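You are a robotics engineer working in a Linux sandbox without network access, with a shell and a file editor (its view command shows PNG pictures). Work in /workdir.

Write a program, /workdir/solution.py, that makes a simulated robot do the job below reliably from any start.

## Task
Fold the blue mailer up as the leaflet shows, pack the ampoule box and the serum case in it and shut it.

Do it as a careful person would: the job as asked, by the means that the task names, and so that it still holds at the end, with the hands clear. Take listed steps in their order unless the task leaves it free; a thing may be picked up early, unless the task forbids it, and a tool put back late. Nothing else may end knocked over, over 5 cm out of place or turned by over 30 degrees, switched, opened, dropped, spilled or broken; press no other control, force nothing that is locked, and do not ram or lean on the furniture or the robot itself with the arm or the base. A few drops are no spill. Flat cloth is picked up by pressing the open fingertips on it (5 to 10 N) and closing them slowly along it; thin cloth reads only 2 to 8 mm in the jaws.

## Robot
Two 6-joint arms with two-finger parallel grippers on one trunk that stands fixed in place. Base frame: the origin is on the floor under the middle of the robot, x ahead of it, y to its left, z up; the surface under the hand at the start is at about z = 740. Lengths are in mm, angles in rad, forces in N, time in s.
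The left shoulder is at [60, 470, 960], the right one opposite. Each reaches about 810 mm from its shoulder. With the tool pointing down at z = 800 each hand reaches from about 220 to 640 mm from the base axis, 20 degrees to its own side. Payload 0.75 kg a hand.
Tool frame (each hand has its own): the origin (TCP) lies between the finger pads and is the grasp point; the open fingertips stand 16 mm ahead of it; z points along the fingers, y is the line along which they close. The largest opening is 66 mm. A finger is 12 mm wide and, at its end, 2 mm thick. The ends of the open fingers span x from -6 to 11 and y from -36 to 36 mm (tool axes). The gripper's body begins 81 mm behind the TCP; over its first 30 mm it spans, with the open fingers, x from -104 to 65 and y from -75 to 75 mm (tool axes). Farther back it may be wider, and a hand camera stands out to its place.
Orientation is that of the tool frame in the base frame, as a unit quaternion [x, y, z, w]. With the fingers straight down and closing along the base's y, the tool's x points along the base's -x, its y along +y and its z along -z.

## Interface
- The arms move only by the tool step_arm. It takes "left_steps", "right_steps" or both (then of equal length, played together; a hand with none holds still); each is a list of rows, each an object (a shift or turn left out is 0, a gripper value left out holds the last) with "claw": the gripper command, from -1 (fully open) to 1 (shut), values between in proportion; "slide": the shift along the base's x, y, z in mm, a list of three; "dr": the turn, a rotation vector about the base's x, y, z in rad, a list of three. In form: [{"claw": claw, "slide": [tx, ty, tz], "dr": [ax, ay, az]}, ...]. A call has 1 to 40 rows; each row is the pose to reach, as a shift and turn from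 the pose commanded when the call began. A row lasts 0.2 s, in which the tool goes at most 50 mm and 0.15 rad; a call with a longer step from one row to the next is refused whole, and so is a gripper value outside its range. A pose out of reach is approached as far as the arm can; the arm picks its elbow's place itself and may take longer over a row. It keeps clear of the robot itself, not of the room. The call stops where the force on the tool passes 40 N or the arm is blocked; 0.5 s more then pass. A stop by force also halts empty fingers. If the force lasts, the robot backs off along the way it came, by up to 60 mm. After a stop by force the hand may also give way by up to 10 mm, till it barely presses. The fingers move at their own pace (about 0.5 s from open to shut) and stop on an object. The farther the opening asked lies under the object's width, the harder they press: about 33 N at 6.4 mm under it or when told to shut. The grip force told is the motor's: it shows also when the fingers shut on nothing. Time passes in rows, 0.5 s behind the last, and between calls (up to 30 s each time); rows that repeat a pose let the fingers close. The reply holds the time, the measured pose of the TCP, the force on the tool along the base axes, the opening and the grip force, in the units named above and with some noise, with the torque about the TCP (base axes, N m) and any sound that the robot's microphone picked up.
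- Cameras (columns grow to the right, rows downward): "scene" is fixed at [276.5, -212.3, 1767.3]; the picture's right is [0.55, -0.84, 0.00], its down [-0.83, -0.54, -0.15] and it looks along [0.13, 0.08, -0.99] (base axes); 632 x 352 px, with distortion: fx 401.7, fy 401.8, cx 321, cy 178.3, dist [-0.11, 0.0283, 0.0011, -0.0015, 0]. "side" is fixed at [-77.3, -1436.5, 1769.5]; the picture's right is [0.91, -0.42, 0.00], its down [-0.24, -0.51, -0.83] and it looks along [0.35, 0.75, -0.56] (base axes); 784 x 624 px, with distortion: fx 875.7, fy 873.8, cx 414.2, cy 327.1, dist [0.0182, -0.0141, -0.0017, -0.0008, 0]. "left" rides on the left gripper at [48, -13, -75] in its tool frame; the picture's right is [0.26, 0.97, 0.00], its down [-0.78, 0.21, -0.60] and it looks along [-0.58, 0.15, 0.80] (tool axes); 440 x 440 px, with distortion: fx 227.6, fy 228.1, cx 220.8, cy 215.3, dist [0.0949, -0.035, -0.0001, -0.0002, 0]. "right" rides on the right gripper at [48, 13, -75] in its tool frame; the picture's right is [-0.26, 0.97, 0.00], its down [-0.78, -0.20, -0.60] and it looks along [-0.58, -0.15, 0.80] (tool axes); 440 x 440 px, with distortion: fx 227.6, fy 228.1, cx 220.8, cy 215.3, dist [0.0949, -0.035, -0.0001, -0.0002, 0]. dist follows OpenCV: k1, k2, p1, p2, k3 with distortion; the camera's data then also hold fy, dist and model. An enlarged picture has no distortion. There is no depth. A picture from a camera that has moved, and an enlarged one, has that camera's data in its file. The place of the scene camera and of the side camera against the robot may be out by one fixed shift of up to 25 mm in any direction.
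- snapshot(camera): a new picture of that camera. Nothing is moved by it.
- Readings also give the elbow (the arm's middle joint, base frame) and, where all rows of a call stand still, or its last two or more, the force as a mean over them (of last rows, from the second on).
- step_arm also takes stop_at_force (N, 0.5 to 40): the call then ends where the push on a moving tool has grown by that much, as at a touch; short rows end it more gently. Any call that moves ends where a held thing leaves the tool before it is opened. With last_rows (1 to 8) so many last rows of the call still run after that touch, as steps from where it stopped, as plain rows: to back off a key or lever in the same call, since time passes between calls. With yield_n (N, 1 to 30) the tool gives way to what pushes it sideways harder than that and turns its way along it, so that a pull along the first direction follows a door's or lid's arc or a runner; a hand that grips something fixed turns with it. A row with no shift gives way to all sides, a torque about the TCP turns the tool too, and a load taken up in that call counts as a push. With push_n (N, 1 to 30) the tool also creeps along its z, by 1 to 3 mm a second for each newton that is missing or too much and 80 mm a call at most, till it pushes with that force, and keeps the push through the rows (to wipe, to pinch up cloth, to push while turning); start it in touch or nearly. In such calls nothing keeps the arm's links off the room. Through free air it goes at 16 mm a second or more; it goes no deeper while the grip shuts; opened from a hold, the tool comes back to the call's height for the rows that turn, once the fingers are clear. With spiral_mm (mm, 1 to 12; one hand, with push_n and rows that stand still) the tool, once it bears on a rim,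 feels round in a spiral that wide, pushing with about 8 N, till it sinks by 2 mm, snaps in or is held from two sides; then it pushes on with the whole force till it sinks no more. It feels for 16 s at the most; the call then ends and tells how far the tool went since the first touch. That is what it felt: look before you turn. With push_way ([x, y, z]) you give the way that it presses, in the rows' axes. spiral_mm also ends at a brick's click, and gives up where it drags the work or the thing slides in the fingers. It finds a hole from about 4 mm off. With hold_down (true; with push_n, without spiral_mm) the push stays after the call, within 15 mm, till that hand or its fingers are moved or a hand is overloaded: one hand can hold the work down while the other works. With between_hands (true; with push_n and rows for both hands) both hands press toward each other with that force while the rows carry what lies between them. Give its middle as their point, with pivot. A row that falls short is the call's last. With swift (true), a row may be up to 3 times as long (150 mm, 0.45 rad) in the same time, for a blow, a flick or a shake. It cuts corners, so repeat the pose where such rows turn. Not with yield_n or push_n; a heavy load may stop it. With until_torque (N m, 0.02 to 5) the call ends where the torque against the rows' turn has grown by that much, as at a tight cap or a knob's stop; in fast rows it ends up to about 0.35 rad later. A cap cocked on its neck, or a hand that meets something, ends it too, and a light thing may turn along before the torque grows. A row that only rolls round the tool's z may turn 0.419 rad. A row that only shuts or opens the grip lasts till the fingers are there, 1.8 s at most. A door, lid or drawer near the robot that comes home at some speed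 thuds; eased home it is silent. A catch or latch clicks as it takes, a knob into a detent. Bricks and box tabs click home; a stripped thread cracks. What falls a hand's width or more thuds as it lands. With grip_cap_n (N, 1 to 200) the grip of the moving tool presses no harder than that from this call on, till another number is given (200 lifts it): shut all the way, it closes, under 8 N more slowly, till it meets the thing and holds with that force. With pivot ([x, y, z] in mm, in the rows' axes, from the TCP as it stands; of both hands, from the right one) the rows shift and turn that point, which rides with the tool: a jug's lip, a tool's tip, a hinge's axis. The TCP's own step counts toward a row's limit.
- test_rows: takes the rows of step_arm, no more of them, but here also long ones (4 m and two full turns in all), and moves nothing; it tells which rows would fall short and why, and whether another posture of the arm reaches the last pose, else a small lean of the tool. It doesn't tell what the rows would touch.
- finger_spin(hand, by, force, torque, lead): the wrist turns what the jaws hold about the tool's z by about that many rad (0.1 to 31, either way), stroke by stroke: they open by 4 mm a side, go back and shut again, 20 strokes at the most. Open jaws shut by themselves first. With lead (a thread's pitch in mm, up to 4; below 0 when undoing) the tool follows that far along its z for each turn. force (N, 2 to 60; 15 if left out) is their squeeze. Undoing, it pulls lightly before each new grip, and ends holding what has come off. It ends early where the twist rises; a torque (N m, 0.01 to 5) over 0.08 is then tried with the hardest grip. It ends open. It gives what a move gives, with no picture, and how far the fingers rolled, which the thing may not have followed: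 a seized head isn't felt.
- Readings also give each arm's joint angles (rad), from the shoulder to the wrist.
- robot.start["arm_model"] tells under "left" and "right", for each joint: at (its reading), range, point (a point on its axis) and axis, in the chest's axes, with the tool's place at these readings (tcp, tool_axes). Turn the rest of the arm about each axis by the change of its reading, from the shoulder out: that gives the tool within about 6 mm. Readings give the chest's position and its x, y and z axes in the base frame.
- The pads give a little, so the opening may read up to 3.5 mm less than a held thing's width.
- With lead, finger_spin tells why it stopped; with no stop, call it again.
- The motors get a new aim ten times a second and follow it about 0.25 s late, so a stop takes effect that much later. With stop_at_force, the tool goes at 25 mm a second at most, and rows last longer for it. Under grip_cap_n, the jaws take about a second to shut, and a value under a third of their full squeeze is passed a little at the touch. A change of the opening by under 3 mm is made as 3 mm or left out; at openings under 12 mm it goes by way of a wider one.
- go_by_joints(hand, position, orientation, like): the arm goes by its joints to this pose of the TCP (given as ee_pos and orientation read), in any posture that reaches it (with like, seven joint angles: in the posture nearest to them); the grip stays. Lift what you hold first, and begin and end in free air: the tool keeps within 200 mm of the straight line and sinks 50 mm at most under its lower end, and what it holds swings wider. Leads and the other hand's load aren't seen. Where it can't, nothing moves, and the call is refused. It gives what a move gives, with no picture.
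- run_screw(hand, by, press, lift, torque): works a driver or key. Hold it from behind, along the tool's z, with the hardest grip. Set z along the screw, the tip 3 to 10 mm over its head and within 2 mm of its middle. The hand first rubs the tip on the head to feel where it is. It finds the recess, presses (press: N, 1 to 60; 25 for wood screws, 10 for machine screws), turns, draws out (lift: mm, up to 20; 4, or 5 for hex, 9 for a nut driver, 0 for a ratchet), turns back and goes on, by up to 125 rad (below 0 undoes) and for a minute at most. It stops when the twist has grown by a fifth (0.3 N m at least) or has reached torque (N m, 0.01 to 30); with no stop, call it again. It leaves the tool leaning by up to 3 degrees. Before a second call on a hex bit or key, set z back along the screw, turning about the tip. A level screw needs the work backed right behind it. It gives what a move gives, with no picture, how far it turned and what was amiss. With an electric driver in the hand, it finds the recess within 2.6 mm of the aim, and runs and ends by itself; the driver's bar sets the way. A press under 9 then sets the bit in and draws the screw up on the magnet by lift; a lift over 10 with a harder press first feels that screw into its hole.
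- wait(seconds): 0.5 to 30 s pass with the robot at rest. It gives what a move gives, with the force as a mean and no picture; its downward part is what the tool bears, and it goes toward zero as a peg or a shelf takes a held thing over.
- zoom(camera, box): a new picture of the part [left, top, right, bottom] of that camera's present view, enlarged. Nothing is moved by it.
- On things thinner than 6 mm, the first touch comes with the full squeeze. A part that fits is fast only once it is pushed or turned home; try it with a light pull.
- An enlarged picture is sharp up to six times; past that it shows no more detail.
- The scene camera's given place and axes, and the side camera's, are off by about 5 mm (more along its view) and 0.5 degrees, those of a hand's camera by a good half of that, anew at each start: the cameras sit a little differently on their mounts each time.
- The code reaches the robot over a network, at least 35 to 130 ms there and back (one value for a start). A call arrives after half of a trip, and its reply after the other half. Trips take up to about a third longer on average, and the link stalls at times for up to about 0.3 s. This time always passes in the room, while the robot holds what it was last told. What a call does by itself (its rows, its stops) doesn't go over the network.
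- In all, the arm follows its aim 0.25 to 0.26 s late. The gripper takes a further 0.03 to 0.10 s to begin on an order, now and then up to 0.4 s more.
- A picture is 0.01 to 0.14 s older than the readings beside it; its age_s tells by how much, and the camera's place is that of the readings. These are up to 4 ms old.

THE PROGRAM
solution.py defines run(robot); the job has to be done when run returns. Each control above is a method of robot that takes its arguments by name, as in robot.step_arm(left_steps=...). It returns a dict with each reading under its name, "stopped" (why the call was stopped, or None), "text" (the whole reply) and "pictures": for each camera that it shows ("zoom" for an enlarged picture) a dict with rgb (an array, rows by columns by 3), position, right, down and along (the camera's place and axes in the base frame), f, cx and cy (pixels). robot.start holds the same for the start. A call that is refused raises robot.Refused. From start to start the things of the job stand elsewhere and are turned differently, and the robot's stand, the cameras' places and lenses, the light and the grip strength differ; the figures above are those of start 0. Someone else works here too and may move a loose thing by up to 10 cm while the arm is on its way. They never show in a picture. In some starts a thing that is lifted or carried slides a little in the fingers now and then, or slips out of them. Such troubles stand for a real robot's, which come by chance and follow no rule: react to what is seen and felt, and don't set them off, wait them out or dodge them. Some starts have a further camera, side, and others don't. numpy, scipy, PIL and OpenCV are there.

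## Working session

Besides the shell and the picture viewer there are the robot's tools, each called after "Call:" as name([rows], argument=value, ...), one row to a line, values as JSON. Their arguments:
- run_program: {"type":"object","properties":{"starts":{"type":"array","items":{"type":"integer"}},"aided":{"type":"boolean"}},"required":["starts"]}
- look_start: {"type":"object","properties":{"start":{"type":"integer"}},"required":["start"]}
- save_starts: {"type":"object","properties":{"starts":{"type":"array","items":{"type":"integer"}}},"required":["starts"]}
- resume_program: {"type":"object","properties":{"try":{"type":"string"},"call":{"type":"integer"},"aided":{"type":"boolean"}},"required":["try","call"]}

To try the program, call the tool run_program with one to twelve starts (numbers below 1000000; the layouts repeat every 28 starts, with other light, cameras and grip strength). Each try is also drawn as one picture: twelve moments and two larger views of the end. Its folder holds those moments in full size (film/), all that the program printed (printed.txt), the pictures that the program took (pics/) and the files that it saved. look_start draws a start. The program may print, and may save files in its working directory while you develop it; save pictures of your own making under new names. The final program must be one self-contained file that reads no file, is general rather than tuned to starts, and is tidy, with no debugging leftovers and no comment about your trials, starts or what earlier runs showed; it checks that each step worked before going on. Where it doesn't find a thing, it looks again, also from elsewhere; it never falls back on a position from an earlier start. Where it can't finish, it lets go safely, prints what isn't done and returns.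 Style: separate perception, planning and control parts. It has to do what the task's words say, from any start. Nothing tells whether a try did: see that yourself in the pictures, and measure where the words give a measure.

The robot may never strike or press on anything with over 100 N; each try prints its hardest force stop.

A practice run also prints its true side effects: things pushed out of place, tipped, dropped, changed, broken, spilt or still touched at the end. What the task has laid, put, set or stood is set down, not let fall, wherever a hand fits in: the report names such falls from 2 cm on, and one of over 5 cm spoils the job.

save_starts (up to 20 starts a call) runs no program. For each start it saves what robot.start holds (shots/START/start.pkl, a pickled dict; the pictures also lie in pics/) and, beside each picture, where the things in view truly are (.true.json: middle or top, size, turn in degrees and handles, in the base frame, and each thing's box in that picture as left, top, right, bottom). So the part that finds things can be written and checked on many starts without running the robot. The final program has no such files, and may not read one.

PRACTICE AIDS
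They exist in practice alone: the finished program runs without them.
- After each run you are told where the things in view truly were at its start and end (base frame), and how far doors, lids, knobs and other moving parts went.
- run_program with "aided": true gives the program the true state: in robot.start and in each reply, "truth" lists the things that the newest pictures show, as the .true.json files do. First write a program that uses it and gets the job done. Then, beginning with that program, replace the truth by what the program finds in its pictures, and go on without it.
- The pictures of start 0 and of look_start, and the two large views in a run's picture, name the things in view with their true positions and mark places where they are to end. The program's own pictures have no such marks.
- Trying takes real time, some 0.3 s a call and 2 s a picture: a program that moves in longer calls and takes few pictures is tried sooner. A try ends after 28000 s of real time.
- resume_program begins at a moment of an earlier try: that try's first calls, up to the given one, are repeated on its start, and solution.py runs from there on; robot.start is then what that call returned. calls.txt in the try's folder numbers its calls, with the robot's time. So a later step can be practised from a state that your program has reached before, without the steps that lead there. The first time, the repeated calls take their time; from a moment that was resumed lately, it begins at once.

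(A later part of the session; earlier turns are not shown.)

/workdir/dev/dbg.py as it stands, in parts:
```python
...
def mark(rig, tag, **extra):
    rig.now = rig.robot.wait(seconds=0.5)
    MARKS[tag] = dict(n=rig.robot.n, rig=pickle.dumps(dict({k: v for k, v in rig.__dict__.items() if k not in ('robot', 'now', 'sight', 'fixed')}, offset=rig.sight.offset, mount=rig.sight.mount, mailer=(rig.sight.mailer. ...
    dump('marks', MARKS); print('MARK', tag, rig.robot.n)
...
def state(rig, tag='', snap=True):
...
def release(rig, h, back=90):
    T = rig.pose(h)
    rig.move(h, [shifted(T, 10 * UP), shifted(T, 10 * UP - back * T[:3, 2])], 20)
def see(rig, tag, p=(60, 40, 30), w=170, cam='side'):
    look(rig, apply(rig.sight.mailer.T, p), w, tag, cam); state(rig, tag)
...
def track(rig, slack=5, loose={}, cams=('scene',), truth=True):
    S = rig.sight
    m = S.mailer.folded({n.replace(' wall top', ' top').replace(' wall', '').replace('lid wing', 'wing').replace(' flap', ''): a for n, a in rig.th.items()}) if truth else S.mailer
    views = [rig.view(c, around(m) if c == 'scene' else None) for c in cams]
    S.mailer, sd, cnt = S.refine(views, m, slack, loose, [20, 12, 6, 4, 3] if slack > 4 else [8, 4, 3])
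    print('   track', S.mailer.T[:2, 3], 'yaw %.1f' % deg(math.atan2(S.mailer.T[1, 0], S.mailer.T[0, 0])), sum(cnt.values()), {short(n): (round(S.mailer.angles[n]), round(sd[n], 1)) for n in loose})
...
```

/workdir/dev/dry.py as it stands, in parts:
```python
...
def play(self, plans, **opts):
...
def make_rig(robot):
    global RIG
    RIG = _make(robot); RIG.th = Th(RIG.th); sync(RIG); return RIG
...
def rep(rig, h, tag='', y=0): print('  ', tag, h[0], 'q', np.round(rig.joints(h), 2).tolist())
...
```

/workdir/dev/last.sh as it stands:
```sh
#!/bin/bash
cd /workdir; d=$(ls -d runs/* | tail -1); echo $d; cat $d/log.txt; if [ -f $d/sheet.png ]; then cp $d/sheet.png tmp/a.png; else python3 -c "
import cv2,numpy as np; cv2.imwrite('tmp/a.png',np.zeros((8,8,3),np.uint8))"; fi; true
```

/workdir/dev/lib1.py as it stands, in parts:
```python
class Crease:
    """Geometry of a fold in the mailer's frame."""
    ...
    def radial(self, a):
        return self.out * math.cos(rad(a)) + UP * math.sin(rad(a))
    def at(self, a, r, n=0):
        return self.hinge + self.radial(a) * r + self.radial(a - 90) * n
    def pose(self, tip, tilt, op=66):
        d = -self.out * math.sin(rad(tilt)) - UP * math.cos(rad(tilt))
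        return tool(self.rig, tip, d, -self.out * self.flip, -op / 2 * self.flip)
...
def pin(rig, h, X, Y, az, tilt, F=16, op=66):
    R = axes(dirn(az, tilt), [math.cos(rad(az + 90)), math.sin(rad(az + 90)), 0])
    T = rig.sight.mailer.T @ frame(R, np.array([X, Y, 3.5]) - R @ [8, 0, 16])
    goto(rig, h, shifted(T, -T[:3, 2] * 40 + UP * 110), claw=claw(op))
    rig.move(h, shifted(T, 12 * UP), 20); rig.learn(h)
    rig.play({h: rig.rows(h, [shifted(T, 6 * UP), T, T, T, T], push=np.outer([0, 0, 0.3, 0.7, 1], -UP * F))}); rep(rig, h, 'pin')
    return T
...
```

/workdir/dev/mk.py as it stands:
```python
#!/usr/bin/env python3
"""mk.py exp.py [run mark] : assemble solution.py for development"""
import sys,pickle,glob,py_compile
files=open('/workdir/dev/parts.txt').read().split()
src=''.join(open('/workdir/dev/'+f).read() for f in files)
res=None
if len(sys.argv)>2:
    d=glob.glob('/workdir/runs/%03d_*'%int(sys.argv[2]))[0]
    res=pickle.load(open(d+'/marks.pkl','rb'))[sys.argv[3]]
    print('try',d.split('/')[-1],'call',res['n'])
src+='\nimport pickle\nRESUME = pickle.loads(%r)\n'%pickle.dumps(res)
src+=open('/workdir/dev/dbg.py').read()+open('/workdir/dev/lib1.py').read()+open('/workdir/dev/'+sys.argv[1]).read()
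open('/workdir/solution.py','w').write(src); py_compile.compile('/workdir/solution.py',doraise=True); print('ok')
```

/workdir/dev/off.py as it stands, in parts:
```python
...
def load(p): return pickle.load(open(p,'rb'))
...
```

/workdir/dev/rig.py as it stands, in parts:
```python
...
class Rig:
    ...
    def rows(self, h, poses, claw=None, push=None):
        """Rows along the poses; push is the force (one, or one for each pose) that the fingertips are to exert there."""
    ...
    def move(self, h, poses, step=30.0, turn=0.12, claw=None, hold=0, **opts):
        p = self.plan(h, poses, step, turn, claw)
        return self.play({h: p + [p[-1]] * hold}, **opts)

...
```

View /workdir/tmp/leaf.png

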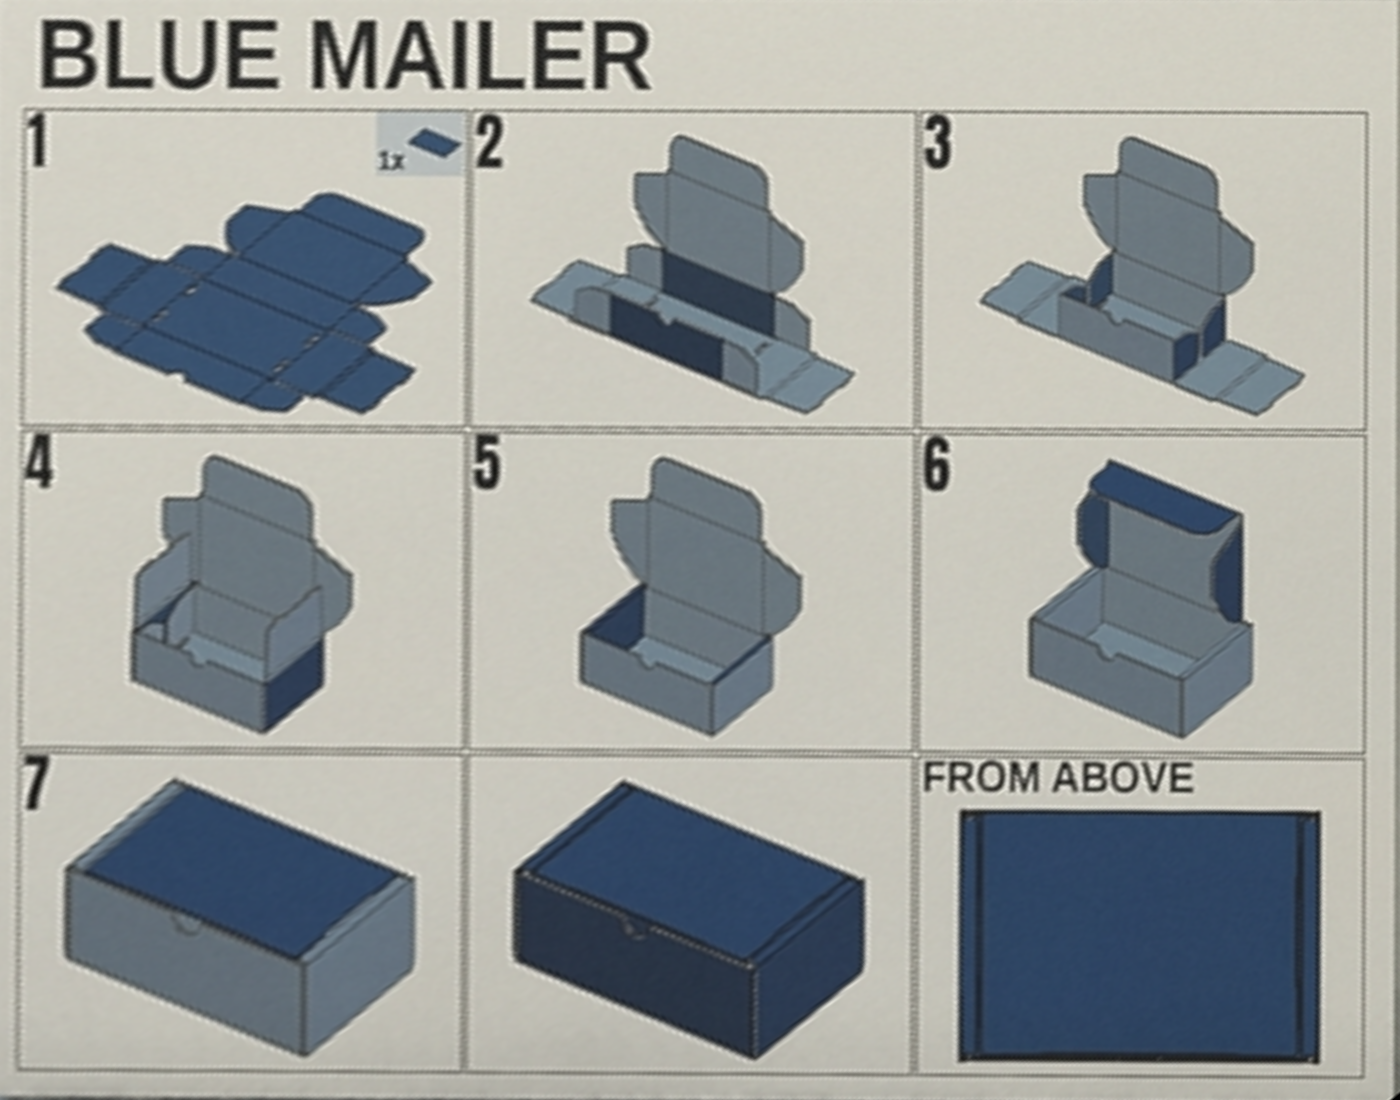

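```bash
cd /workdir/dev; cat e19.py e20.py e16.py e17.py; ls ../runs | tail -5; ls ../start0/pics; python3 -c "
import json
d=json.load(open('/workdir/shots/1/pics/000_scene.true.json'))
print(json.dumps(d)[:5000])"
```

```text
def main(robot):
    rig = make_rig(robot); S = rig.sight
    h = 'right'; track(rig, truth=False)
    H = pin(rig, 'left', 0, 22, -5, 45, F=15)
    c = Crease(rig, [30, -59, 1.5], [0, -1, 0], 1); r = 62
    P = lambda a, r, dz=0: c.pose(c.at(a, r) + UP * dz, 9)
    def tell(tag, shot=True):
        t = {t['name'][12:]: t for t in rig.robot.snapshot(camera='right')['truth']}
        op = rig.now[h + '_opening']; M = S.mailer.T
        print(tag, 'tip', apply(inv(M) @ rig.pose(h), [2.5, -op / 2, 16]), 'op', op, 'grip', rig.now[h + '_finger_force'], 'FW', t['front wall']['now'], 'edge z %.1f' % (62 * math.sin(rad(t['front wall']['now']))), t['front wall']['pivot'],
              'FR', M[:3, :3].T @ rig.force(h), rig.now['stopped'] or '')
        if shot: tipshot(rig, h, -1, tag, 25)
    goto(rig, h, P(0, r + 15, 80), claw=-1)
    for cap, steps in ((4, [[2, 3.5]]), (5, [[2, 4, 6], [8, 10], [12, 14], [17, 20, 24, 28]]), (5, [[2, 4, 6], [8, 10], [12, 14], [17, 20, 24, 28]])):
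        rig.move(h, P(0, r + 6, 10), 15, claw=-1, hold=2); rig.learn(h)
        rig.play({h: rig.rows(h, [P(0, r + 4, 4), P(0, r + 4, 0), P(0, r + 4, -1.5), P(0, r + 4, -1.5)], push=np.outer([0, 0, .5, 1], -UP * 2))}); tell('down', False)
        rig.play({h: rig.rows(h, [P(0, r + 3, -1.5)] * 3, claw=1, push=-c.MR @ c.out * 2 - UP * 3)}, grip_cap_n=cap); tell('cap')
        for A in steps:
            rig.play({h: rig.rows(h, [P(a, r + 2) for a in A], push=-c.MR @ c.out * 3)}); tell(str(A[-1]))
        rig.move(h, P(A[-1], r + 10), 3, claw=-1, hold=2); tell('rest', False)
        if TRUTH['front wall']['now'] > 4: break
    mark(rig, 'front')
def main(robot):
    rig = make_rig(robot); S = rig.sight
    h = 'right'
    c = Crease(rig, [85, -58, 1.5], [0, -1, 0], 1); r = 62
    rig.move(h, [c.pose([80, -130, 30], 9), c.pose([80, -128, 10], 9)], 15, grip_cap_n=200); rig.learn(h)
    rig.move(h, c.pose([80, -124, 1], 9), 5)
    c = Crease(rig, [80, -58, 1.5], [0, -1, 0], 1)
    A = np.arange(8, 60, 5)
    rig.play({h: rig.rows(h, [c.pose(c.at(a, r) - UP * 8, 9) for a in A], push=[-c.MR @ c.out * np.interp(a, [35, 60], [3, 1]) for a in A])}); state(rig, '58'); rep(rig, h, '58', -33); print(c.at(58, r) - UP * 8)
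    rig.move(h, [c.pose(c.at(a, 46, 2.5), 9) for a in (75, 90, 105)], 8); see(rig, '105', (40, -40, 30)); rep(rig, h, '105', -33)
    A = np.arange(110, 131, 5); O = np.interp(A, [105, 130], [60, 30])
    rig.play({h: rig.rows(h, [c.pose(c.at(a, 46, 2.5), 9, o) for a, o in zip(A, O)], claw=[claw(o) for o in O])}); rep(rig, h, 'over', -15); see(rig, '130', (40, -40, 30))
    P = lambda a: c.pose(c.at(a, 46, 2.5), 9, 30)
    for wait in (0, 4, 10, 30, 30):
        if wait:
            rig.move(h, [P(a) for a in range(60, 131, 10)], 15); rig.now = robot.wait(seconds=wait); state(rig, 'held')
        rig.move(h, [P(a) for a in range(120, 49, -10)] + [c.pose([80, -110, 35], 9, 30)], 15); state(rig, 'rest %d' % wait)
    robot.wait(seconds=30); state(rig, 'later')
    rig.move(h, c.pose([80, -110, 110], 9, 30))
    mark(rig, 'front')
    P = lambda a, r=50: c.pose(c.at(a, r, -4), 0, 0)
    rig.move(h, P(105, 100), claw=1, hold=2)
    for a in (60, 40, 20, 3):
        rig.move(h, [P(105)] + [P(b) for b in np.arange(100, a - 1, -5)], 10); state(rig, 'back %d' % a)
        rig.move(h, [P(b) for b in np.arange(a, 106, 10)], 10); state(rig, 'rest')
def main(robot):
    rig = make_rig(robot); S = rig.sight
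    h = 'right'; track(rig, truth=False)
    pin(rig, 'left', -65, 0, 0, 45)
    c = Crease(rig, [161, 0, 1.5], [1, 0, 0], 1); r = 60.5
    P = caplift(rig, h, c, r, 6, top=40)
    rig.move(h, P(40, r + 25), 8, claw=-1); state(rig, 'rest')
    mark(rig, 'lifted')
    c = Crease(rig, [93.2, 0, 1.5], [1, 0, 0], 1)
    a1, b = rig.th.get('right outer wall', 0), rig.th['right inner wall'] + rig.th['right wall top']
    e = chain(c, a1, b, 60.5); d = c.radial(245)
    rig.move(h, c.pose([e[0] + 10, 0, 12], 25), 15); rig.learn(h)
    rig.move(h, [c.pose([e[0] + 4, 0, 1.5], 25), c.pose([e[0] - 6, 0, 1.5], 25)], 5); see(rig, 'under', (150, 0, 30), cam='scene')
    for keys in ([(0, b), (10, 22), (20, 32), (35, 50)], [(35, 50), (50, 65), (70, 75), (88, 90)], [(88, 90), (90, 105), (90, 120)]):
        rig.move(h, [c.pose(chain(c, a, b, 60.5) + d * 12 if a + b < 115 else chain(c, a, b, 48), 25) for a, b in dense(keys)], 15); rep(rig, h, 'A', -33); see(rig, str(keys[-1]), (100, 0, 60))
    rig.move(h, [c.pose(chain(c, 80, 70, 48, 25), 25), c.pose(chain(c, 45, 55, 48, 40), 25)]); see(rig, 'rest', (100, 0, 60))
    mark(rig, 'prefold')
def main(robot):
    rig = make_rig(robot); S = rig.sight
    h = 'right'
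    c = Crease(rig, [93.2, 0, 1.5], [1, 0, 0], 1)
    B = lambda a, b, t, op=66, n=2.5: c.pose(chain(c, a, b, 45, n), t, -op)
    rig.move(h, [shifted(B(52, 59, 20, n=25), UP * 30), B(52, 59, 20, n=15)], 15, grip_cap_n=200); rig.learn(h)
    rig.move(h, [B(*k) for k in dense([(52, 59, 20), (60, 65, 20), (75, 80, 15), (90, 100, 10), (90, 120, 5), (90, 140, 0)])], 15); rep(rig, h, 'B', 33); see(rig, 'B', (90, 0, 40), 120)
    rig.play({h: rig.rows(h, [B(90, 140, 0, o) for o in (60, 52, 45, 40)], claw=[claw(o) for o in (60, 52, 45, 40)])}); see(rig, '40', (90, 0, 40), 120)
    for o, z in ((32, 27), (24, 24), (17, 22), (12, 21), (8, 20), (3, 20)):
        rig.play({h: rig.rows(h, [c.pose([95.5, 0, z], 0, o)] * 3, claw=claw(o))}); rep(rig, h, 'sq', -o / 2); print('   grip', rig.now['right_finger_force']); see(rig, str(o), (90, 0, 40), 120)
    rig.move(h, c.pose([95.5, 0, 20], 0, 8), claw=claw(40), hold=3); see(rig, 'open', (90, 0, 40), 120)
    rig.move(h, c.pose([95.5, 0, 130], 0, 8)); see(rig, 'open', (90, 0, 40), 120)
    release(rig, 'left'); track(rig)
    pin(rig, 'left', 0, 22, -5, 45, F=20)
    c = Crease(rig, [35, -59, 1.5], [0, -1, 0], 1); r = 62
    P = caplift(rig, h, c, r, 11, top=37)
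    rig.move(h, P(37, r + 25), 8, claw=-1); state(rig, 'rest')
    mark(rig, 'front')
027_start1
028_start1
029_start1
030_start1
031_start1
000_left.json
000_left.png
000_right.json
000_right.png
000_scene.json
000_scene.png
000_side.json
000_side.png
{"time_s": 0.0, "things": [{"name": "blue mailer", "centre": [380.0, -159.0, 741.0], "size": [186.0, 118.0, 3.0], "yaw": -94.0, "tilt": 0, "foot_top_z": [740.0, 743.0], "box": [306, 165, 372, 230]}, {"name": "ampoule box", "centre": [359.0, 198.0, 749.0], "size": [95.0, 52.0, 18.0], "yaw": 43.0, "tilt": 0, "foot_top_z": [740.0, 758.0], "box": [250, 116, 268, 143]}, {"name": "blue mailer inside", "top": [384.0, -160.0, 743.0], "size": [142.0, 91.0], "yaw": -94.0}, {"name": "serum case", "centre": [412.0, -496.0, 749.0], "size": [91.0, 51.0, 18.0], "yaw": 93.0, "tilt": 0, "foot_top_z": [740.0, 758.0], "box": [409, 247, 443, 280]}, {"name": "blue mailer left inner wall", "centre": [392.0, 31.0, 741.0], "handles": [[394.0, 54.0, 741.0]], "moves": "turns", "axis": [1.0, -0.07, 0.0], "pivot": [390.0, 1.0, 741.0], "now": 0.0, "shut_open": [90.0, 0.0], "box": [282, 140, 318, 172]}, {"name": "blue mailer left wall top", "centre": [390.0, -2.0, 741.0], "moves": "turns", "axis": [1.0, -0.07, 0.0], "pivot": [390.0, -5.0, 741.0], "now": 0.0, "shut_open": [90.0, 0.0], "box": [293, 152, 320, 174]}, {"name": "blue mailer left outer wall", "centre": [388.0, -36.0, 741.0], "moves": "turns", "axis": [1.0, -0.07, 0.0], "pivot": [386.0, -66.0, 741.0], "now": -0.0, "shut_open": [90.0, 0.0], "box": [293, 153, 332, 188]}, {"name": "blue mailer left front ear", "centre": [299.0, -38.0, 741.0], "handles": [[305.0, -17.0, 741.0]], "moves": "turns", "axis": [1.0, -0.07, 0.0], "pivot": [296.0, -64.0, 741.0], "now": -0.0, "shut_open": [90.0, 0.0], "box":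 [285, 177, 305, 199]}, {"name": "blue mailer right inner wall", "centre": [367.0, -350.0, 741.0], "handles": [[366.0, -372.0, 741.0]], "moves": "turns", "axis": [-1.0, 0.07, 0.0], "pivot": [369.0, -320.0, 741.0], "now": 0.0, "shut_open": [90.0, 0.0], "box": [361, 222, 391, 259]}, {"name": "blue mailer right wall top", "centre": [369.0, -317.0, 741.0], "moves": "turns", "axis": [-1.0, 0.07, 0.0], "pivot": [370.0, -313.0, 741.0], "now": 0.0, "shut_open": [90.0, 0.0], "box": [359, 221, 386, 246]}, {"name": "blue mailer left back ear", "centre": [475.0, -49.0, 741.0], "handles": [[473.0, -28.0, 741.0]], "moves": "turns", "axis": [1.0, -0.07, 0.0], "pivot": [476.0, -76.0, 741.0], "now": 0.0, "shut_open": [90.0, 0.0], "box": [325, 147, 347, 165]}, {"name": "blue mailer right outer wall", "centre": [372.0, -283.0, 741.0], "moves": "turns", "axis": [-1.0, 0.07, 0.0], "pivot": [374.0, -252.0, 741.0], "now": -0.0, "shut_open": [90.0, 0.0], "box": [345, 206, 384, 245]}, {"name": "blue mailer right back ear", "centre": [460.0, -281.0, 741.0], "handles": [[455.0, -302.0, 741.0]], "moves": "turns", "axis": [-1.0, 0.07, 0.0], "pivot": [464.0, -255.0, 741.0], "now": 0.0, "shut_open": [90.0, 0.0], "box": [372, 197, 389, 216]}, {"name": "blue mailer right front ear", "centre": [284.0, -269.0, 741.0], "handles": [[287.0, -290.0, 741.0]], "moves": "turns", "axis": [-1.0, 0.07, 0.0], "pivot": [284.0, -243.0, 741.0], "now": -0.0, "shut_open": [90.0, 0.0], "box": [330, 230, 354, 251]}, {"name": "blue mailer front wall", "centre": [291.0, -154.0, 741.0], "moves": "turns", "axis": [0.07, 1.0, 0.0], "pivot": [321.0, -156.0, 741.0], "now": 0.0, "shut_open": [90.0, 0.0], "box": [292, 188, 344, 243]}, {"name": "blue mailer back wall", "centre": [469.0, -165.0, 741.0], "moves": "turns", "axis": [-0.07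, -1.0, 0.0], "pivot": [439.0, -163.0, 741.0], "now": -0.0, "shut_open": [90.0, 0.0], "box": [334, 154, 383, 206]}]}
```

View /workdir/start0/pics/000_side.png

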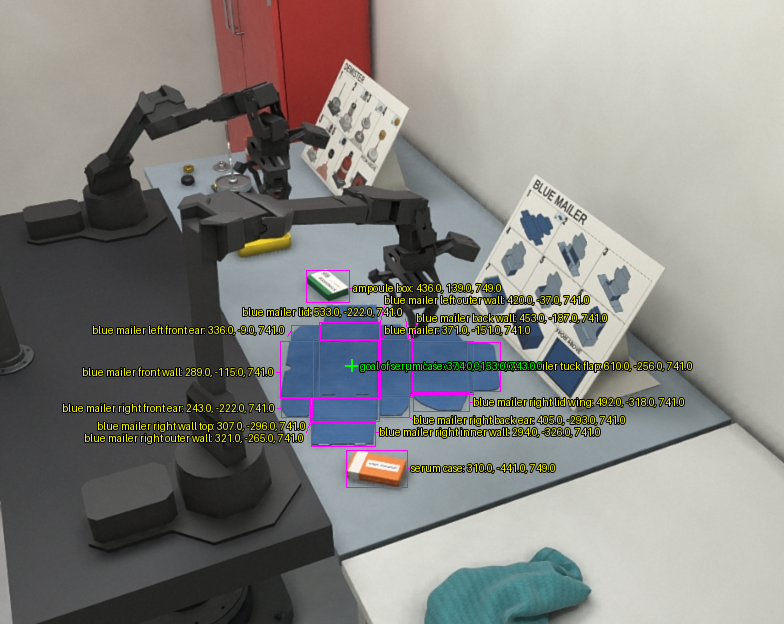

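```bash
cd /workdir/dev
cat > e21.py <<'E'
def main(robot):
    rig = make_rig(robot); S = rig.sight
    h = 'right'
    c = Crease(rig, [60, -58, 1.5], [0, -1, 0], 1); r = 62
    P = lambda a, r=48, t=9: c.pose(c.at(a, r, 2.5), t, 0)
    rig.move(h, [c.pose([60, -115, 110], 9, 0)], claw=1, hold=3)
    rig.move(h, [c.pose([60, -105, 40], 9, 0)] + [P(a) for a in range(50, 131, 10)], 10); state(rig, '130'); rep(rig, h)
    rig.play({h: rig.rows(h, [P(135)] * 2, push=c.MR @ c.radial(225) * 4)}); state(rig, '135'); rep(rig, h)
    release(rig, 'left'); state(rig, 'released')
    for a, F in ((145, 5), (155, 6), (165, 8), (175, 10), (175, 20)):
        rig.play({h: rig.rows(h, [P(a - 5), P(a), P(a)], push=c.MR @ c.radial(a + 90) * F * [0.3, 0.3, 1])}); see(rig, '%d' % a, (80, -40, 20), 90); rep(rig, h)
    rig.move(h, [P(a) for a in range(170, 49, -10)] + [c.pose([60, -110, 35], 9, 0)], 10); see(rig, 'rest', (80, -40, 20), 90)
    mark(rig, 'front')
E
python3 mk.py e21.py 31 front && python3 dry.py | grep '!!'
```

```text
try 031_start1 call 167
ok
   !! ['right'] line [832, 583] ['hands 9.71']
   !! ['right'] line [833] ['hands 5.98']
   !! ['left'] line [834, 746, 583] ['body z 8.23', 'hands 6.80']
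```

```bash
cd /workdir/dev; sed -i 's/\[60, /[80, /g' e21.py; python3 mk.py e21.py 31 front && python3 dry.py | grep '!!'
```

```text
try 031_start1 call 167
ok
   !! ['right'] line [832, 583] ['hands 20.58']
   !! ['right'] line [833] ['hands 18.12']
   !! ['left'] line [834, 746, 583] ['body z 8.23', 'hands 15.72']
```

Call:
resume_program(try="031_start1", call=167, aided=true)

```text
start 1: the program ran to its end; ended at 320 s after 46 calls; force stops 0; side effects: none; picture: runs/032_start1/film.png
truly, at the start (base frame, mm): blue mailer middle [380.0, -159.0, 741.0], turned -94.0 degrees; ampoule box middle [359.0, 198.0, 749.0], turned 43.0 degrees; blue mailer inside top [384.0, -160.0, 743.0], turned -94.0 degrees; serum case middle [412.0, -496.0, 749.0], turned 93.0 degrees; blue mailer left inner wall middle [392.0, 31.0, 741.0], turned to 0.0 degrees (shut 90.0, open 0.0); blue mailer left wall top middle [390.0, -2.0, 741.0], turned to 0.0 degrees (shut 90.0, open 0.0); blue mailer left outer wall middle [388.0, -36.0, 741.0], turned to -0.0 degrees (shut 90.0, open 0.0); blue mailer left front ear middle [299.0, -38.0, 741.0], turned to -0.0 degrees (shut 90.0, open 0.0); blue mailer right inner wall middle [367.0, -350.0, 741.0], turned to 0.0 degrees (shut 90.0, open 0.0); blue mailer right wall top middle [369.0, -317.0, 741.0], turned to 0.0 degrees (shut 90.0, open 0.0); blue mailer left back ear middle [475.0, -49.0, 741.0], turned to 0.0 degrees (shut 90.0, open 0.0); blue mailer right outer wall middle [372.0, -283.0, 741.0], turned to -0.0 degrees (shut 90.0, open 0.0); blue mailer right back ear middle [460.0, -281.0, 741.0], turned to 0.0 degrees (shut 90.0, open 0.0); blue mailer right front ear middle [284.0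, -269.0, 741.0], turned to -0.0 degrees (shut 90.0, open 0.0); blue mailer front wall middle [291.0, -154.0, 741.0], turned to 0.0 degrees (shut 90.0, open 0.0); blue mailer back wall middle [469.0, -165.0, 741.0], turned to -0.0 degrees (shut 90.0, open 0.0)
truly, at the end (base frame, mm): blue mailer middle [422.0, -79.0, 742.0], turned -83.0 degrees; ampoule box middle [359.0, 198.0, 749.0], turned 43.0 degrees; blue mailer inside top [426.0, -78.0, 743.0], turned -83.0 degrees; serum case middle [412.0, -496.0, 749.0], turned 93.0 degrees; blue mailer left front ear middle [339.0, 28.0, 769.0], turned to 0.0 degrees (shut 90.0, open 0.0); blue mailer left outer wall middle [407.0, 44.0, 741.0], turned to -0.0 degrees (shut 90.0, open 0.0); blue mailer front wall middle [353.0, -88.0, 770.0], turned to 69.1 degrees (shut 90.0, open 0.0); blue mailer left wall top middle [402.0, 78.0, 742.0], turned to 0.4 degrees (shut 90.0, open 0.0); blue mailer right front ear middle [368.0, -203.0, 769.0], turned to 0.1 degrees (shut 90.0, open 0.0); blue mailer left back ear middle [495.0, 47.0, 742.0], turned to 0.0 degrees (shut 90.0, open 0.0); blue mailer left inner wall middle [398.0, 111.0, 742.0], turned to -0.0 degrees (shut 90.0, open 0.0); blue mailer back wall middle [511.0, -68.0, 742.0], turned to -0.0 degrees (shut 90.0, open 0.0); blue mailer right outer wall middle [438.0, -202.0, 742.0], turned to -0.0 degrees (shut 90.0, open 0.0); blue mailer right wall top middle [442.0, -236.0, 742.0], turned to 0.4 degrees (shut 90.0, open 0.0); blue mailer left lid wing middle [586.0, 47.0, 742.0], turned to 0.1 degrees (shut 90.0, open 0.0); blue mailer lid middle [598.0, -57.0, 742.0], turned to 0.0 degrees (shut 90.0, open 0.0)
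truly, parts that move: blue mailer left inner wall turns from 90 (shut) to 0 (open) degrees: 0 at the start, 0 to 0 on the way, -0 at the end; blue mailer left wall top turns from 90 (shut) to 0 (open) degrees: 0 at the start, 0 to 0.5 on the way, 0.4 at the end; blue mailer left outer wall turns from 90 (shut) to 0 (open) degrees: -0 at the start, -0 to 0.5 on the way, -0 at the end; blue mailer left front ear turns from 90 (shut) to 0 (open) degrees: -0 at the start, -0 to -0 on the way, 0 at the end; blue mailer right inner wall turns from 90 (shut) to 0 (open) degrees: 0 at the start, 0 to 0 on the way, -0 at the end; blue mailer right wall top turns from 90 (shut) to 0 (open) degrees: 0 at the start, 0 to 0.6 on the way, 0.4 at the end; blue mailer left back ear turns from 90 (shut) to 0 (open) degrees: 0 at the start, 0 to 0 on the way, 0 at the end; blue mailer right outer wall turns from 90 (shut) to 0 (open) degrees: -0 at the start, -0 to 0.3 on the way, -0 at the end
```

```bash
/workdir/dev/last.sh
```

```text
runs/032_start1
[130] t=301 ([372.0, -81.0, 741.0], -88.0, 0) FW=113
   r tip [ 76.8 -34.9  40.8] aim [ 80.  -29.1  39.9] F [  8.8 -14.4   9.3] q -0.19 0.69 2.62 op 0.0  
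[135] t=303 ([373.0, -80.0, 741.0], -88.0, 0) FW=113
   r tip [ 75.8 -33.5  37.9] aim [ 82.  -23.1  36. ] F [  7.3 -17.   12.5] q -0.20 0.68 2.62 op 0.0  
[released] t=305 ([388.0, -83.0, 741.0], -89.0, 0) FW=109
[145] t=307 ([389.0, -84.0, 741.0], -89.0, 0) FW=118
   r tip [ 77.1 -16.3  37.3] aim [ 82.3 -20.8  27.9] F [ 3.9 -2.4 13.3] q -0.20 0.67 2.61 op 0.0  
[155] t=309 ([421.0, -81.0, 741.0], -83.0, 0) FW=82
   r tip [ 81.3 -16.5  19.8] aim [ 83.  -17.1  19.6] F [ 3.6 -4.   4.1] q -0.20 0.66 2.60 op 0.0  
[165] t=310 ([421.0, -81.0, 741.0], -83.0, 0) FW=85
   r tip [ 82.9 -16.6   9.2] aim [ 84.2 -15.2   9.8] F [ 5.1 -5.6  5. ] q -0.20 0.65 2.60 op 0.0  
[175] t=312 ([422.0, -81.0, 742.0], -82.0, 0) FW=86
   r tip [ 84.3 -15.7   1.6] aim [ 85.5 -15.1  -0.5] F [ 10.9 -11.5  11.4] q -0.20 0.63 2.60 op 0.0  
[175] t=314 ([422.0, -81.0, 741.0], -82.0, 0) FW=86
   r tip [ 83.6 -15.1   2.1] aim [ 91.1 -19.8  -9. ] F [ 1.1 -3.2 20.1] q -0.20 0.63 2.60 op 0.0  
[rest] t=318 ([422.0, -79.0, 742.0], -83.0, 0) FW=69
MARK front 213
```

View /workdir/tmp/a.png

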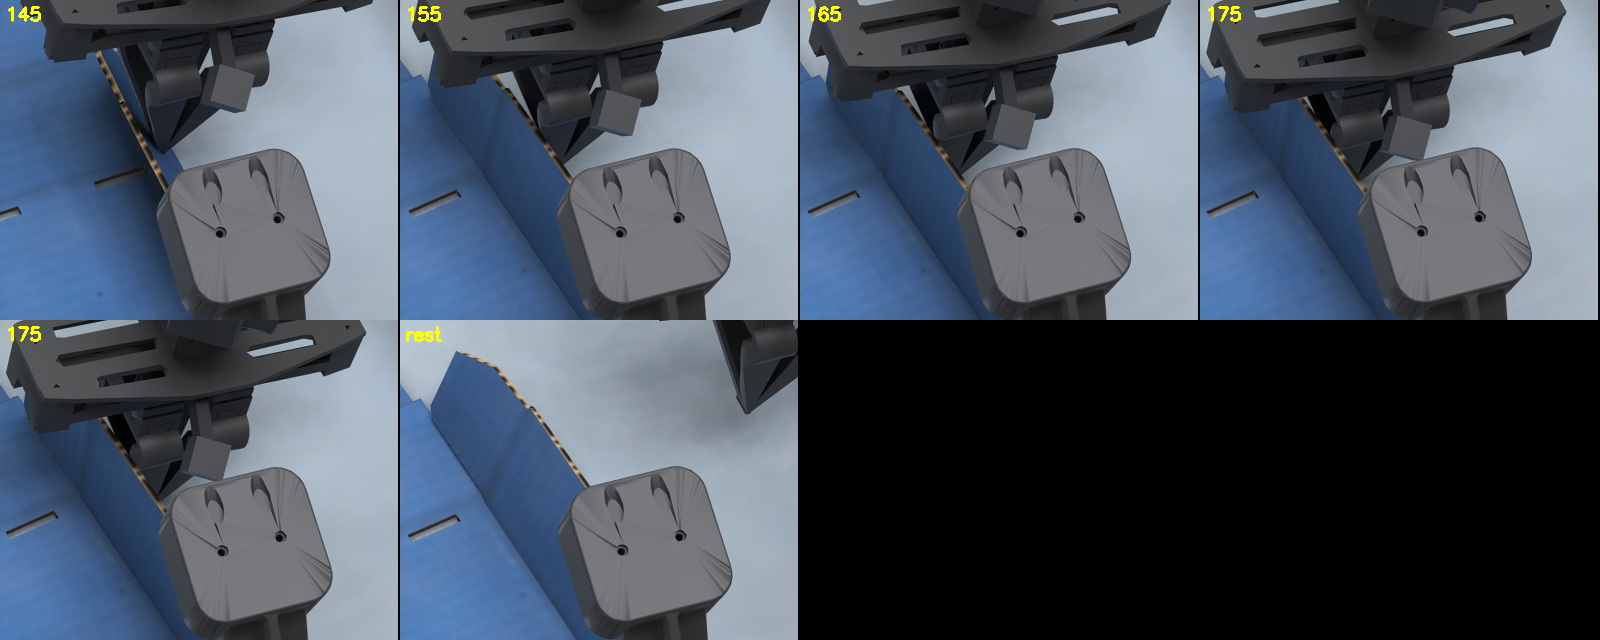

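```bash
cd /workdir/dev; cat > e21.py <<'E'
def main(robot):
    rig = make_rig(robot); S = rig.sight
    h = 'right'
    release(rig, 'left'); state(rig); track(rig)
    pin(rig, 'left', 0, 62, 10, 45, F=18, op=30); state(rig, 'pinned')
    c = Crease(rig, [50, -59, 1.5], [0, -1, 0], 1); r = 62
    P = lambda a, r=50, t=15: c.pose(c.at(a, r, 2.5), t, 0)
    rig.move(h, [c.pose([50, -115, 110], 15, 0)], claw=1, hold=3)
    rig.move(h, [c.pose([50, -105, 40], 15, 0)], 10)
    for a, F in ((100, 2), (120, 3), (135, 3), (150, 4), (165, 5), (178, 8), (178, 20)):
        A = np.arange(50, a + 1, 5 if a < 170 else 4)
        rig.play({h: rig.rows(h, [P(b) for b in A] + [P(a)], push=[c.MR @ c.radial(b + 90) * F * np.interp(b, [a - 30, a], [0, 1]) for b in [*A, a]])}); see(rig, '%d' % a, (80, -40, 20), 90); rep(rig, h)
        rig.move(h, [P(b) for b in range(a, 49, -10)] + [c.pose([50, -110, 35], 15, 0)], 10); state(rig, '   rest')
    mark(rig, 'front')
E
python3 mk.py e21.py 31 front && python3 dry.py | grep '!!'
```

```text
try 031_start1 call 167
ok
   !! ['left'] line [829, 746, 583] ['body z 8.23']
   !! ['right'] line [833, 583] ['limit 0.08']Traceback (most recent call last):
  File "/workdir/dev/dry.py", line 37, in <module>
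    main(Fake())
    ~~~~^^^^^^^^
  File "<string>", line 834, in main
  File "<string>", line 582, in move
  File "<string>", line 579, in plan
  File "<string>", line 552, in rows
Unreachable: right hand
```

Call:
resume_program(try="031_start1", call=167, aided=true)

```text
start 1: the program ran to its end; ended at 375 s after 79 calls; force stops 1, the hardest at 40 N; side effects: trial box front is still touched; picture: runs/033_start1/film.png
truly, at the start (base frame, mm): blue mailer middle [380.0, -159.0, 741.0], turned -94.0 degrees; ampoule box middle [359.0, 198.0, 749.0], turned 43.0 degrees; blue mailer inside top [384.0, -160.0, 743.0], turned -94.0 degrees; serum case middle [412.0, -496.0, 749.0], turned 93.0 degrees; blue mailer left inner wall middle [392.0, 31.0, 741.0], turned to 0.0 degrees (shut 90.0, open 0.0); blue mailer left wall top middle [390.0, -2.0, 741.0], turned to 0.0 degrees (shut 90.0, open 0.0); blue mailer left outer wall middle [388.0, -36.0, 741.0], turned to -0.0 degrees (shut 90.0, open 0.0); blue mailer left front ear middle [299.0, -38.0, 741.0], turned to -0.0 degrees (shut 90.0, open 0.0); blue mailer right inner wall middle [367.0, -350.0, 741.0], turned to 0.0 degrees (shut 90.0, open 0.0); blue mailer right wall top middle [369.0, -317.0, 741.0], turned to 0.0 degrees (shut 90.0, open 0.0); blue mailer left back ear middle [475.0, -49.0, 741.0], turned to 0.0 degrees (shut 90.0, open 0.0); blue mailer right outer wall middle [372.0, -283.0, 741.0], turned to -0.0 degrees (shut 90.0, open 0.0); blue mailer right back ear middle [460.0, -281.0, 741.0], turned to 0.0 degrees (shut 90.0, open 0.0); blue mailer right front ear middle [284.0, -269.0, 741.0], turned to -0.0 degrees (shut 90.0, open 0.0); blue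 mailer front wall middle [291.0, -154.0, 741.0], turned to 0.0 degrees (shut 90.0, open 0.0); blue mailer back wall middle [469.0, -165.0, 741.0], turned to -0.0 degrees (shut 90.0, open 0.0)
truly, at the end (base frame, mm): blue mailer middle [415.0, -72.0, 741.0], turned -80.0 degrees; ampoule box middle [359.0, 198.0, 749.0], turned 43.0 degrees; blue mailer inside top [419.0, -72.0, 743.0], turned -80.0 degrees; serum case middle [412.0, -496.0, 749.0], turned 93.0 degrees; blue mailer front wall middle [361.0, -81.0, 771.0], turned to 97.7 degrees (shut 90.0, open 0.0); blue mailer back wall middle [504.0, -57.0, 741.0], turned to -0.0 degrees (shut 90.0, open 0.0); blue mailer right outer wall middle [436.0, -194.0, 742.0], turned to 0.0 degrees (shut 90.0, open 0.0); blue mailer left outer wall middle [395.0, 50.0, 742.0], turned to 0.0 degrees (shut 90.0, open 0.0); blue mailer right front ear middle [372.0, -196.0, 771.0], turned to -17.3 degrees (shut 90.0, open 0.0); blue mailer right back ear middle [522.0, -172.0, 742.0], turned to 0.2 degrees (shut 90.0, open 0.0); blue mailer left back ear middle [483.0, 57.0, 742.0], turned to 0.1 degrees (shut 90.0, open 0.0); blue mailer left front ear middle [334.0, 31.0, 771.0], turned to -17.3 degrees (shut 90.0, open 0.0); blue mailer right wall top middle [442.0, -228.0, 742.0], turned to 0.3 degrees (shut 90.0, open 0.0); blue mailer left wall top middle [389.0, 83.0, 742.0], turned to 0.3 degrees (shut 90.0, open 0.0); blue mailer lid middle [590.0, -43.0, 741.0], turned to 0.0 degrees (shut 90.0, open 0.0); blue mailer right inner wall middle [447.0, -261.0, 742.0], turned to -0.0 degrees (shut 90.0, open 0.0)
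truly, parts that move: blue mailer left inner wall turns from 90 (shut) to 0 (open) degrees: 0 at the start, 0 to 0 on the way, -0 at the end; blue mailer left wall top turns from 90 (shut) to 0 (open) degrees: 0 at the start, 0 to 0.4 on the way, 0.3 at the end; blue mailer left outer wall turns from 90 (shut) to 0 (open) degrees: -0 at the start, -0 to 0.3 on the way, 0 at the end; blue mailer left front ear turns from 90 (shut) to 0 (open) degrees: -0 at the start, -40.8 to -0 on the way, -17.3 at the end; blue mailer right inner wall turns from 90 (shut) to 0 (open) degrees: 0 at the start, 0 to 0 on the way, -0 at the end; blue mailer right wall top turns from 90 (shut) to 0 (open) degrees: 0 at the start, 0 to 0.5 on the way, 0.3 at the end; blue mailer left back ear turns from 90 (shut) to 0 (open) degrees: 0 at the start, 0 to 0.1 on the way, 0.1 at the end; blue mailer right outer wall turns from 90 (shut) to 0 (open) degrees: -0 at the start, -0 to 0.8 on the way, 0 at the end
```

```bash
/workdir/dev/last.sh
```

```text
runs/033_start1
[] t=298 ([371.0, -79.0, 742.0], -88.0, 0) FW=53
   track [369.7 -78.4] yaw -88.3 [550. 526.] {}
  pin l tip [ 2.3 63.3  7. ] aim [-12.4  49.4 -33.4] F [ 1.6  1.  20.1] q 0.98 0.42 -1.33 op 29.8  
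[pinned] t=304 ([370.0, -79.0, 741.0], -88.0, 0) FW=53
[100] t=312 ([370.0, -79.0, 741.0], -88.0, 0) FW=98
   r tip [ 49.6 -52.4  50.4] aim [ 50.8 -50.2  51.7] F [ 6.9 -6.5  2.8] q -0.36 0.68 2.83 op 0.0  
[   rest] t=314 ([370.0, -79.0, 741.0], -88.0, 0) FW=66
[120] t=318 ([370.0, -79.0, 741.0], -88.0, 0) FW=119
   r tip [ 49.4 -35.9  45. ] aim [ 51.7 -33.1  45.8] F [ 5.3 -7.1  3.3] q -0.35 0.68 2.79 op 0.0  
[   rest] t=321 ([370.0, -79.0, 741.0], -88.0, 0) FW=68
[135] t=326 ([370.0, -79.0, 741.0], -88.0, 0) FW=134
   r tip [ 49.  -26.3  37. ] aim [ 51.9 -23.4  37.5] F [ 6.  -7.2  5.1] q -0.35 0.67 2.77 op 0.0  
[   rest] t=330 ([370.0, -79.0, 741.0], -88.0, 0) FW=74
[150] t=335 ([370.0, -79.0, 741.0], -88.0, 0) FW=145 LFE=-23 RFE=-23
   r tip [ 47.5 -20.4  31.4] aim [ 52.7 -15.8  26.1] F [  8.9 -12.3  13.8] q -0.35 0.65 2.76 op 0.0  
[   rest] t=338 ([370.0, -79.0, 741.0], -88.0, 0) FW=80 RFE=-8
[165] t=344 ([372.0, -78.0, 741.0], -88.0, 0) FW=150 LFE=-41 RFE=-41
   r tip [ 47.1 -16.5  26.7] aim [ 47.1 -16.5  26.7] F [ 1.9 -2.8  5.8] q -0.35 0.65 2.76 op 0.0 stopped in row 25 (left hand): the force on the tool passed its limit at 40 N (the readings are from after the stop); the commanded pose is now the measured one stops so far: 1, the hardest at 40 N | stopped in row 25 (left hand): the force on the tool passed its limit at 40 N (the readings are from after the stop); the commanded pose is now the measured one
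[   rest] t=349 ([387.0, -77.0, 741.0], -87.0, 0) FW=85 LFE=-17 RFE=-17
[178] t=356 ([414.0, -73.0, 741.0], -81.0, 0) FW=100 LFE=-17 RFE=-17
   r tip [48.9 -9.1  6.1] aim [ 54.9 -13.   -2.3] F [ 4.2 -4.   3.6] q -0.36 0.61 2.77 op 0.0  stops so far: 1, the hardest at 40 N
[   rest] t=361 ([415.0, -72.0, 742.0], -81.0, 0) FW=99 LFE=-17 RFE=-17
[178] t=368 ([415.0, -72.0, 741.0], -81.0, 0) FW=98 LFE=-17 RFE=-17
   r tip [ 56.4 -11.6   1.4] aim [ 62.5 -19.  -14. ] F [-0.9 -0.3 20.3] q -0.36 0.61 2.77 op 0.0  stops so far: 1, the hardest at 40 N
[   rest] t=373 ([415.0, -72.0, 741.0], -80.0, 0) FW=98 LFE=-17 RFE=-17
MARK front 246
```

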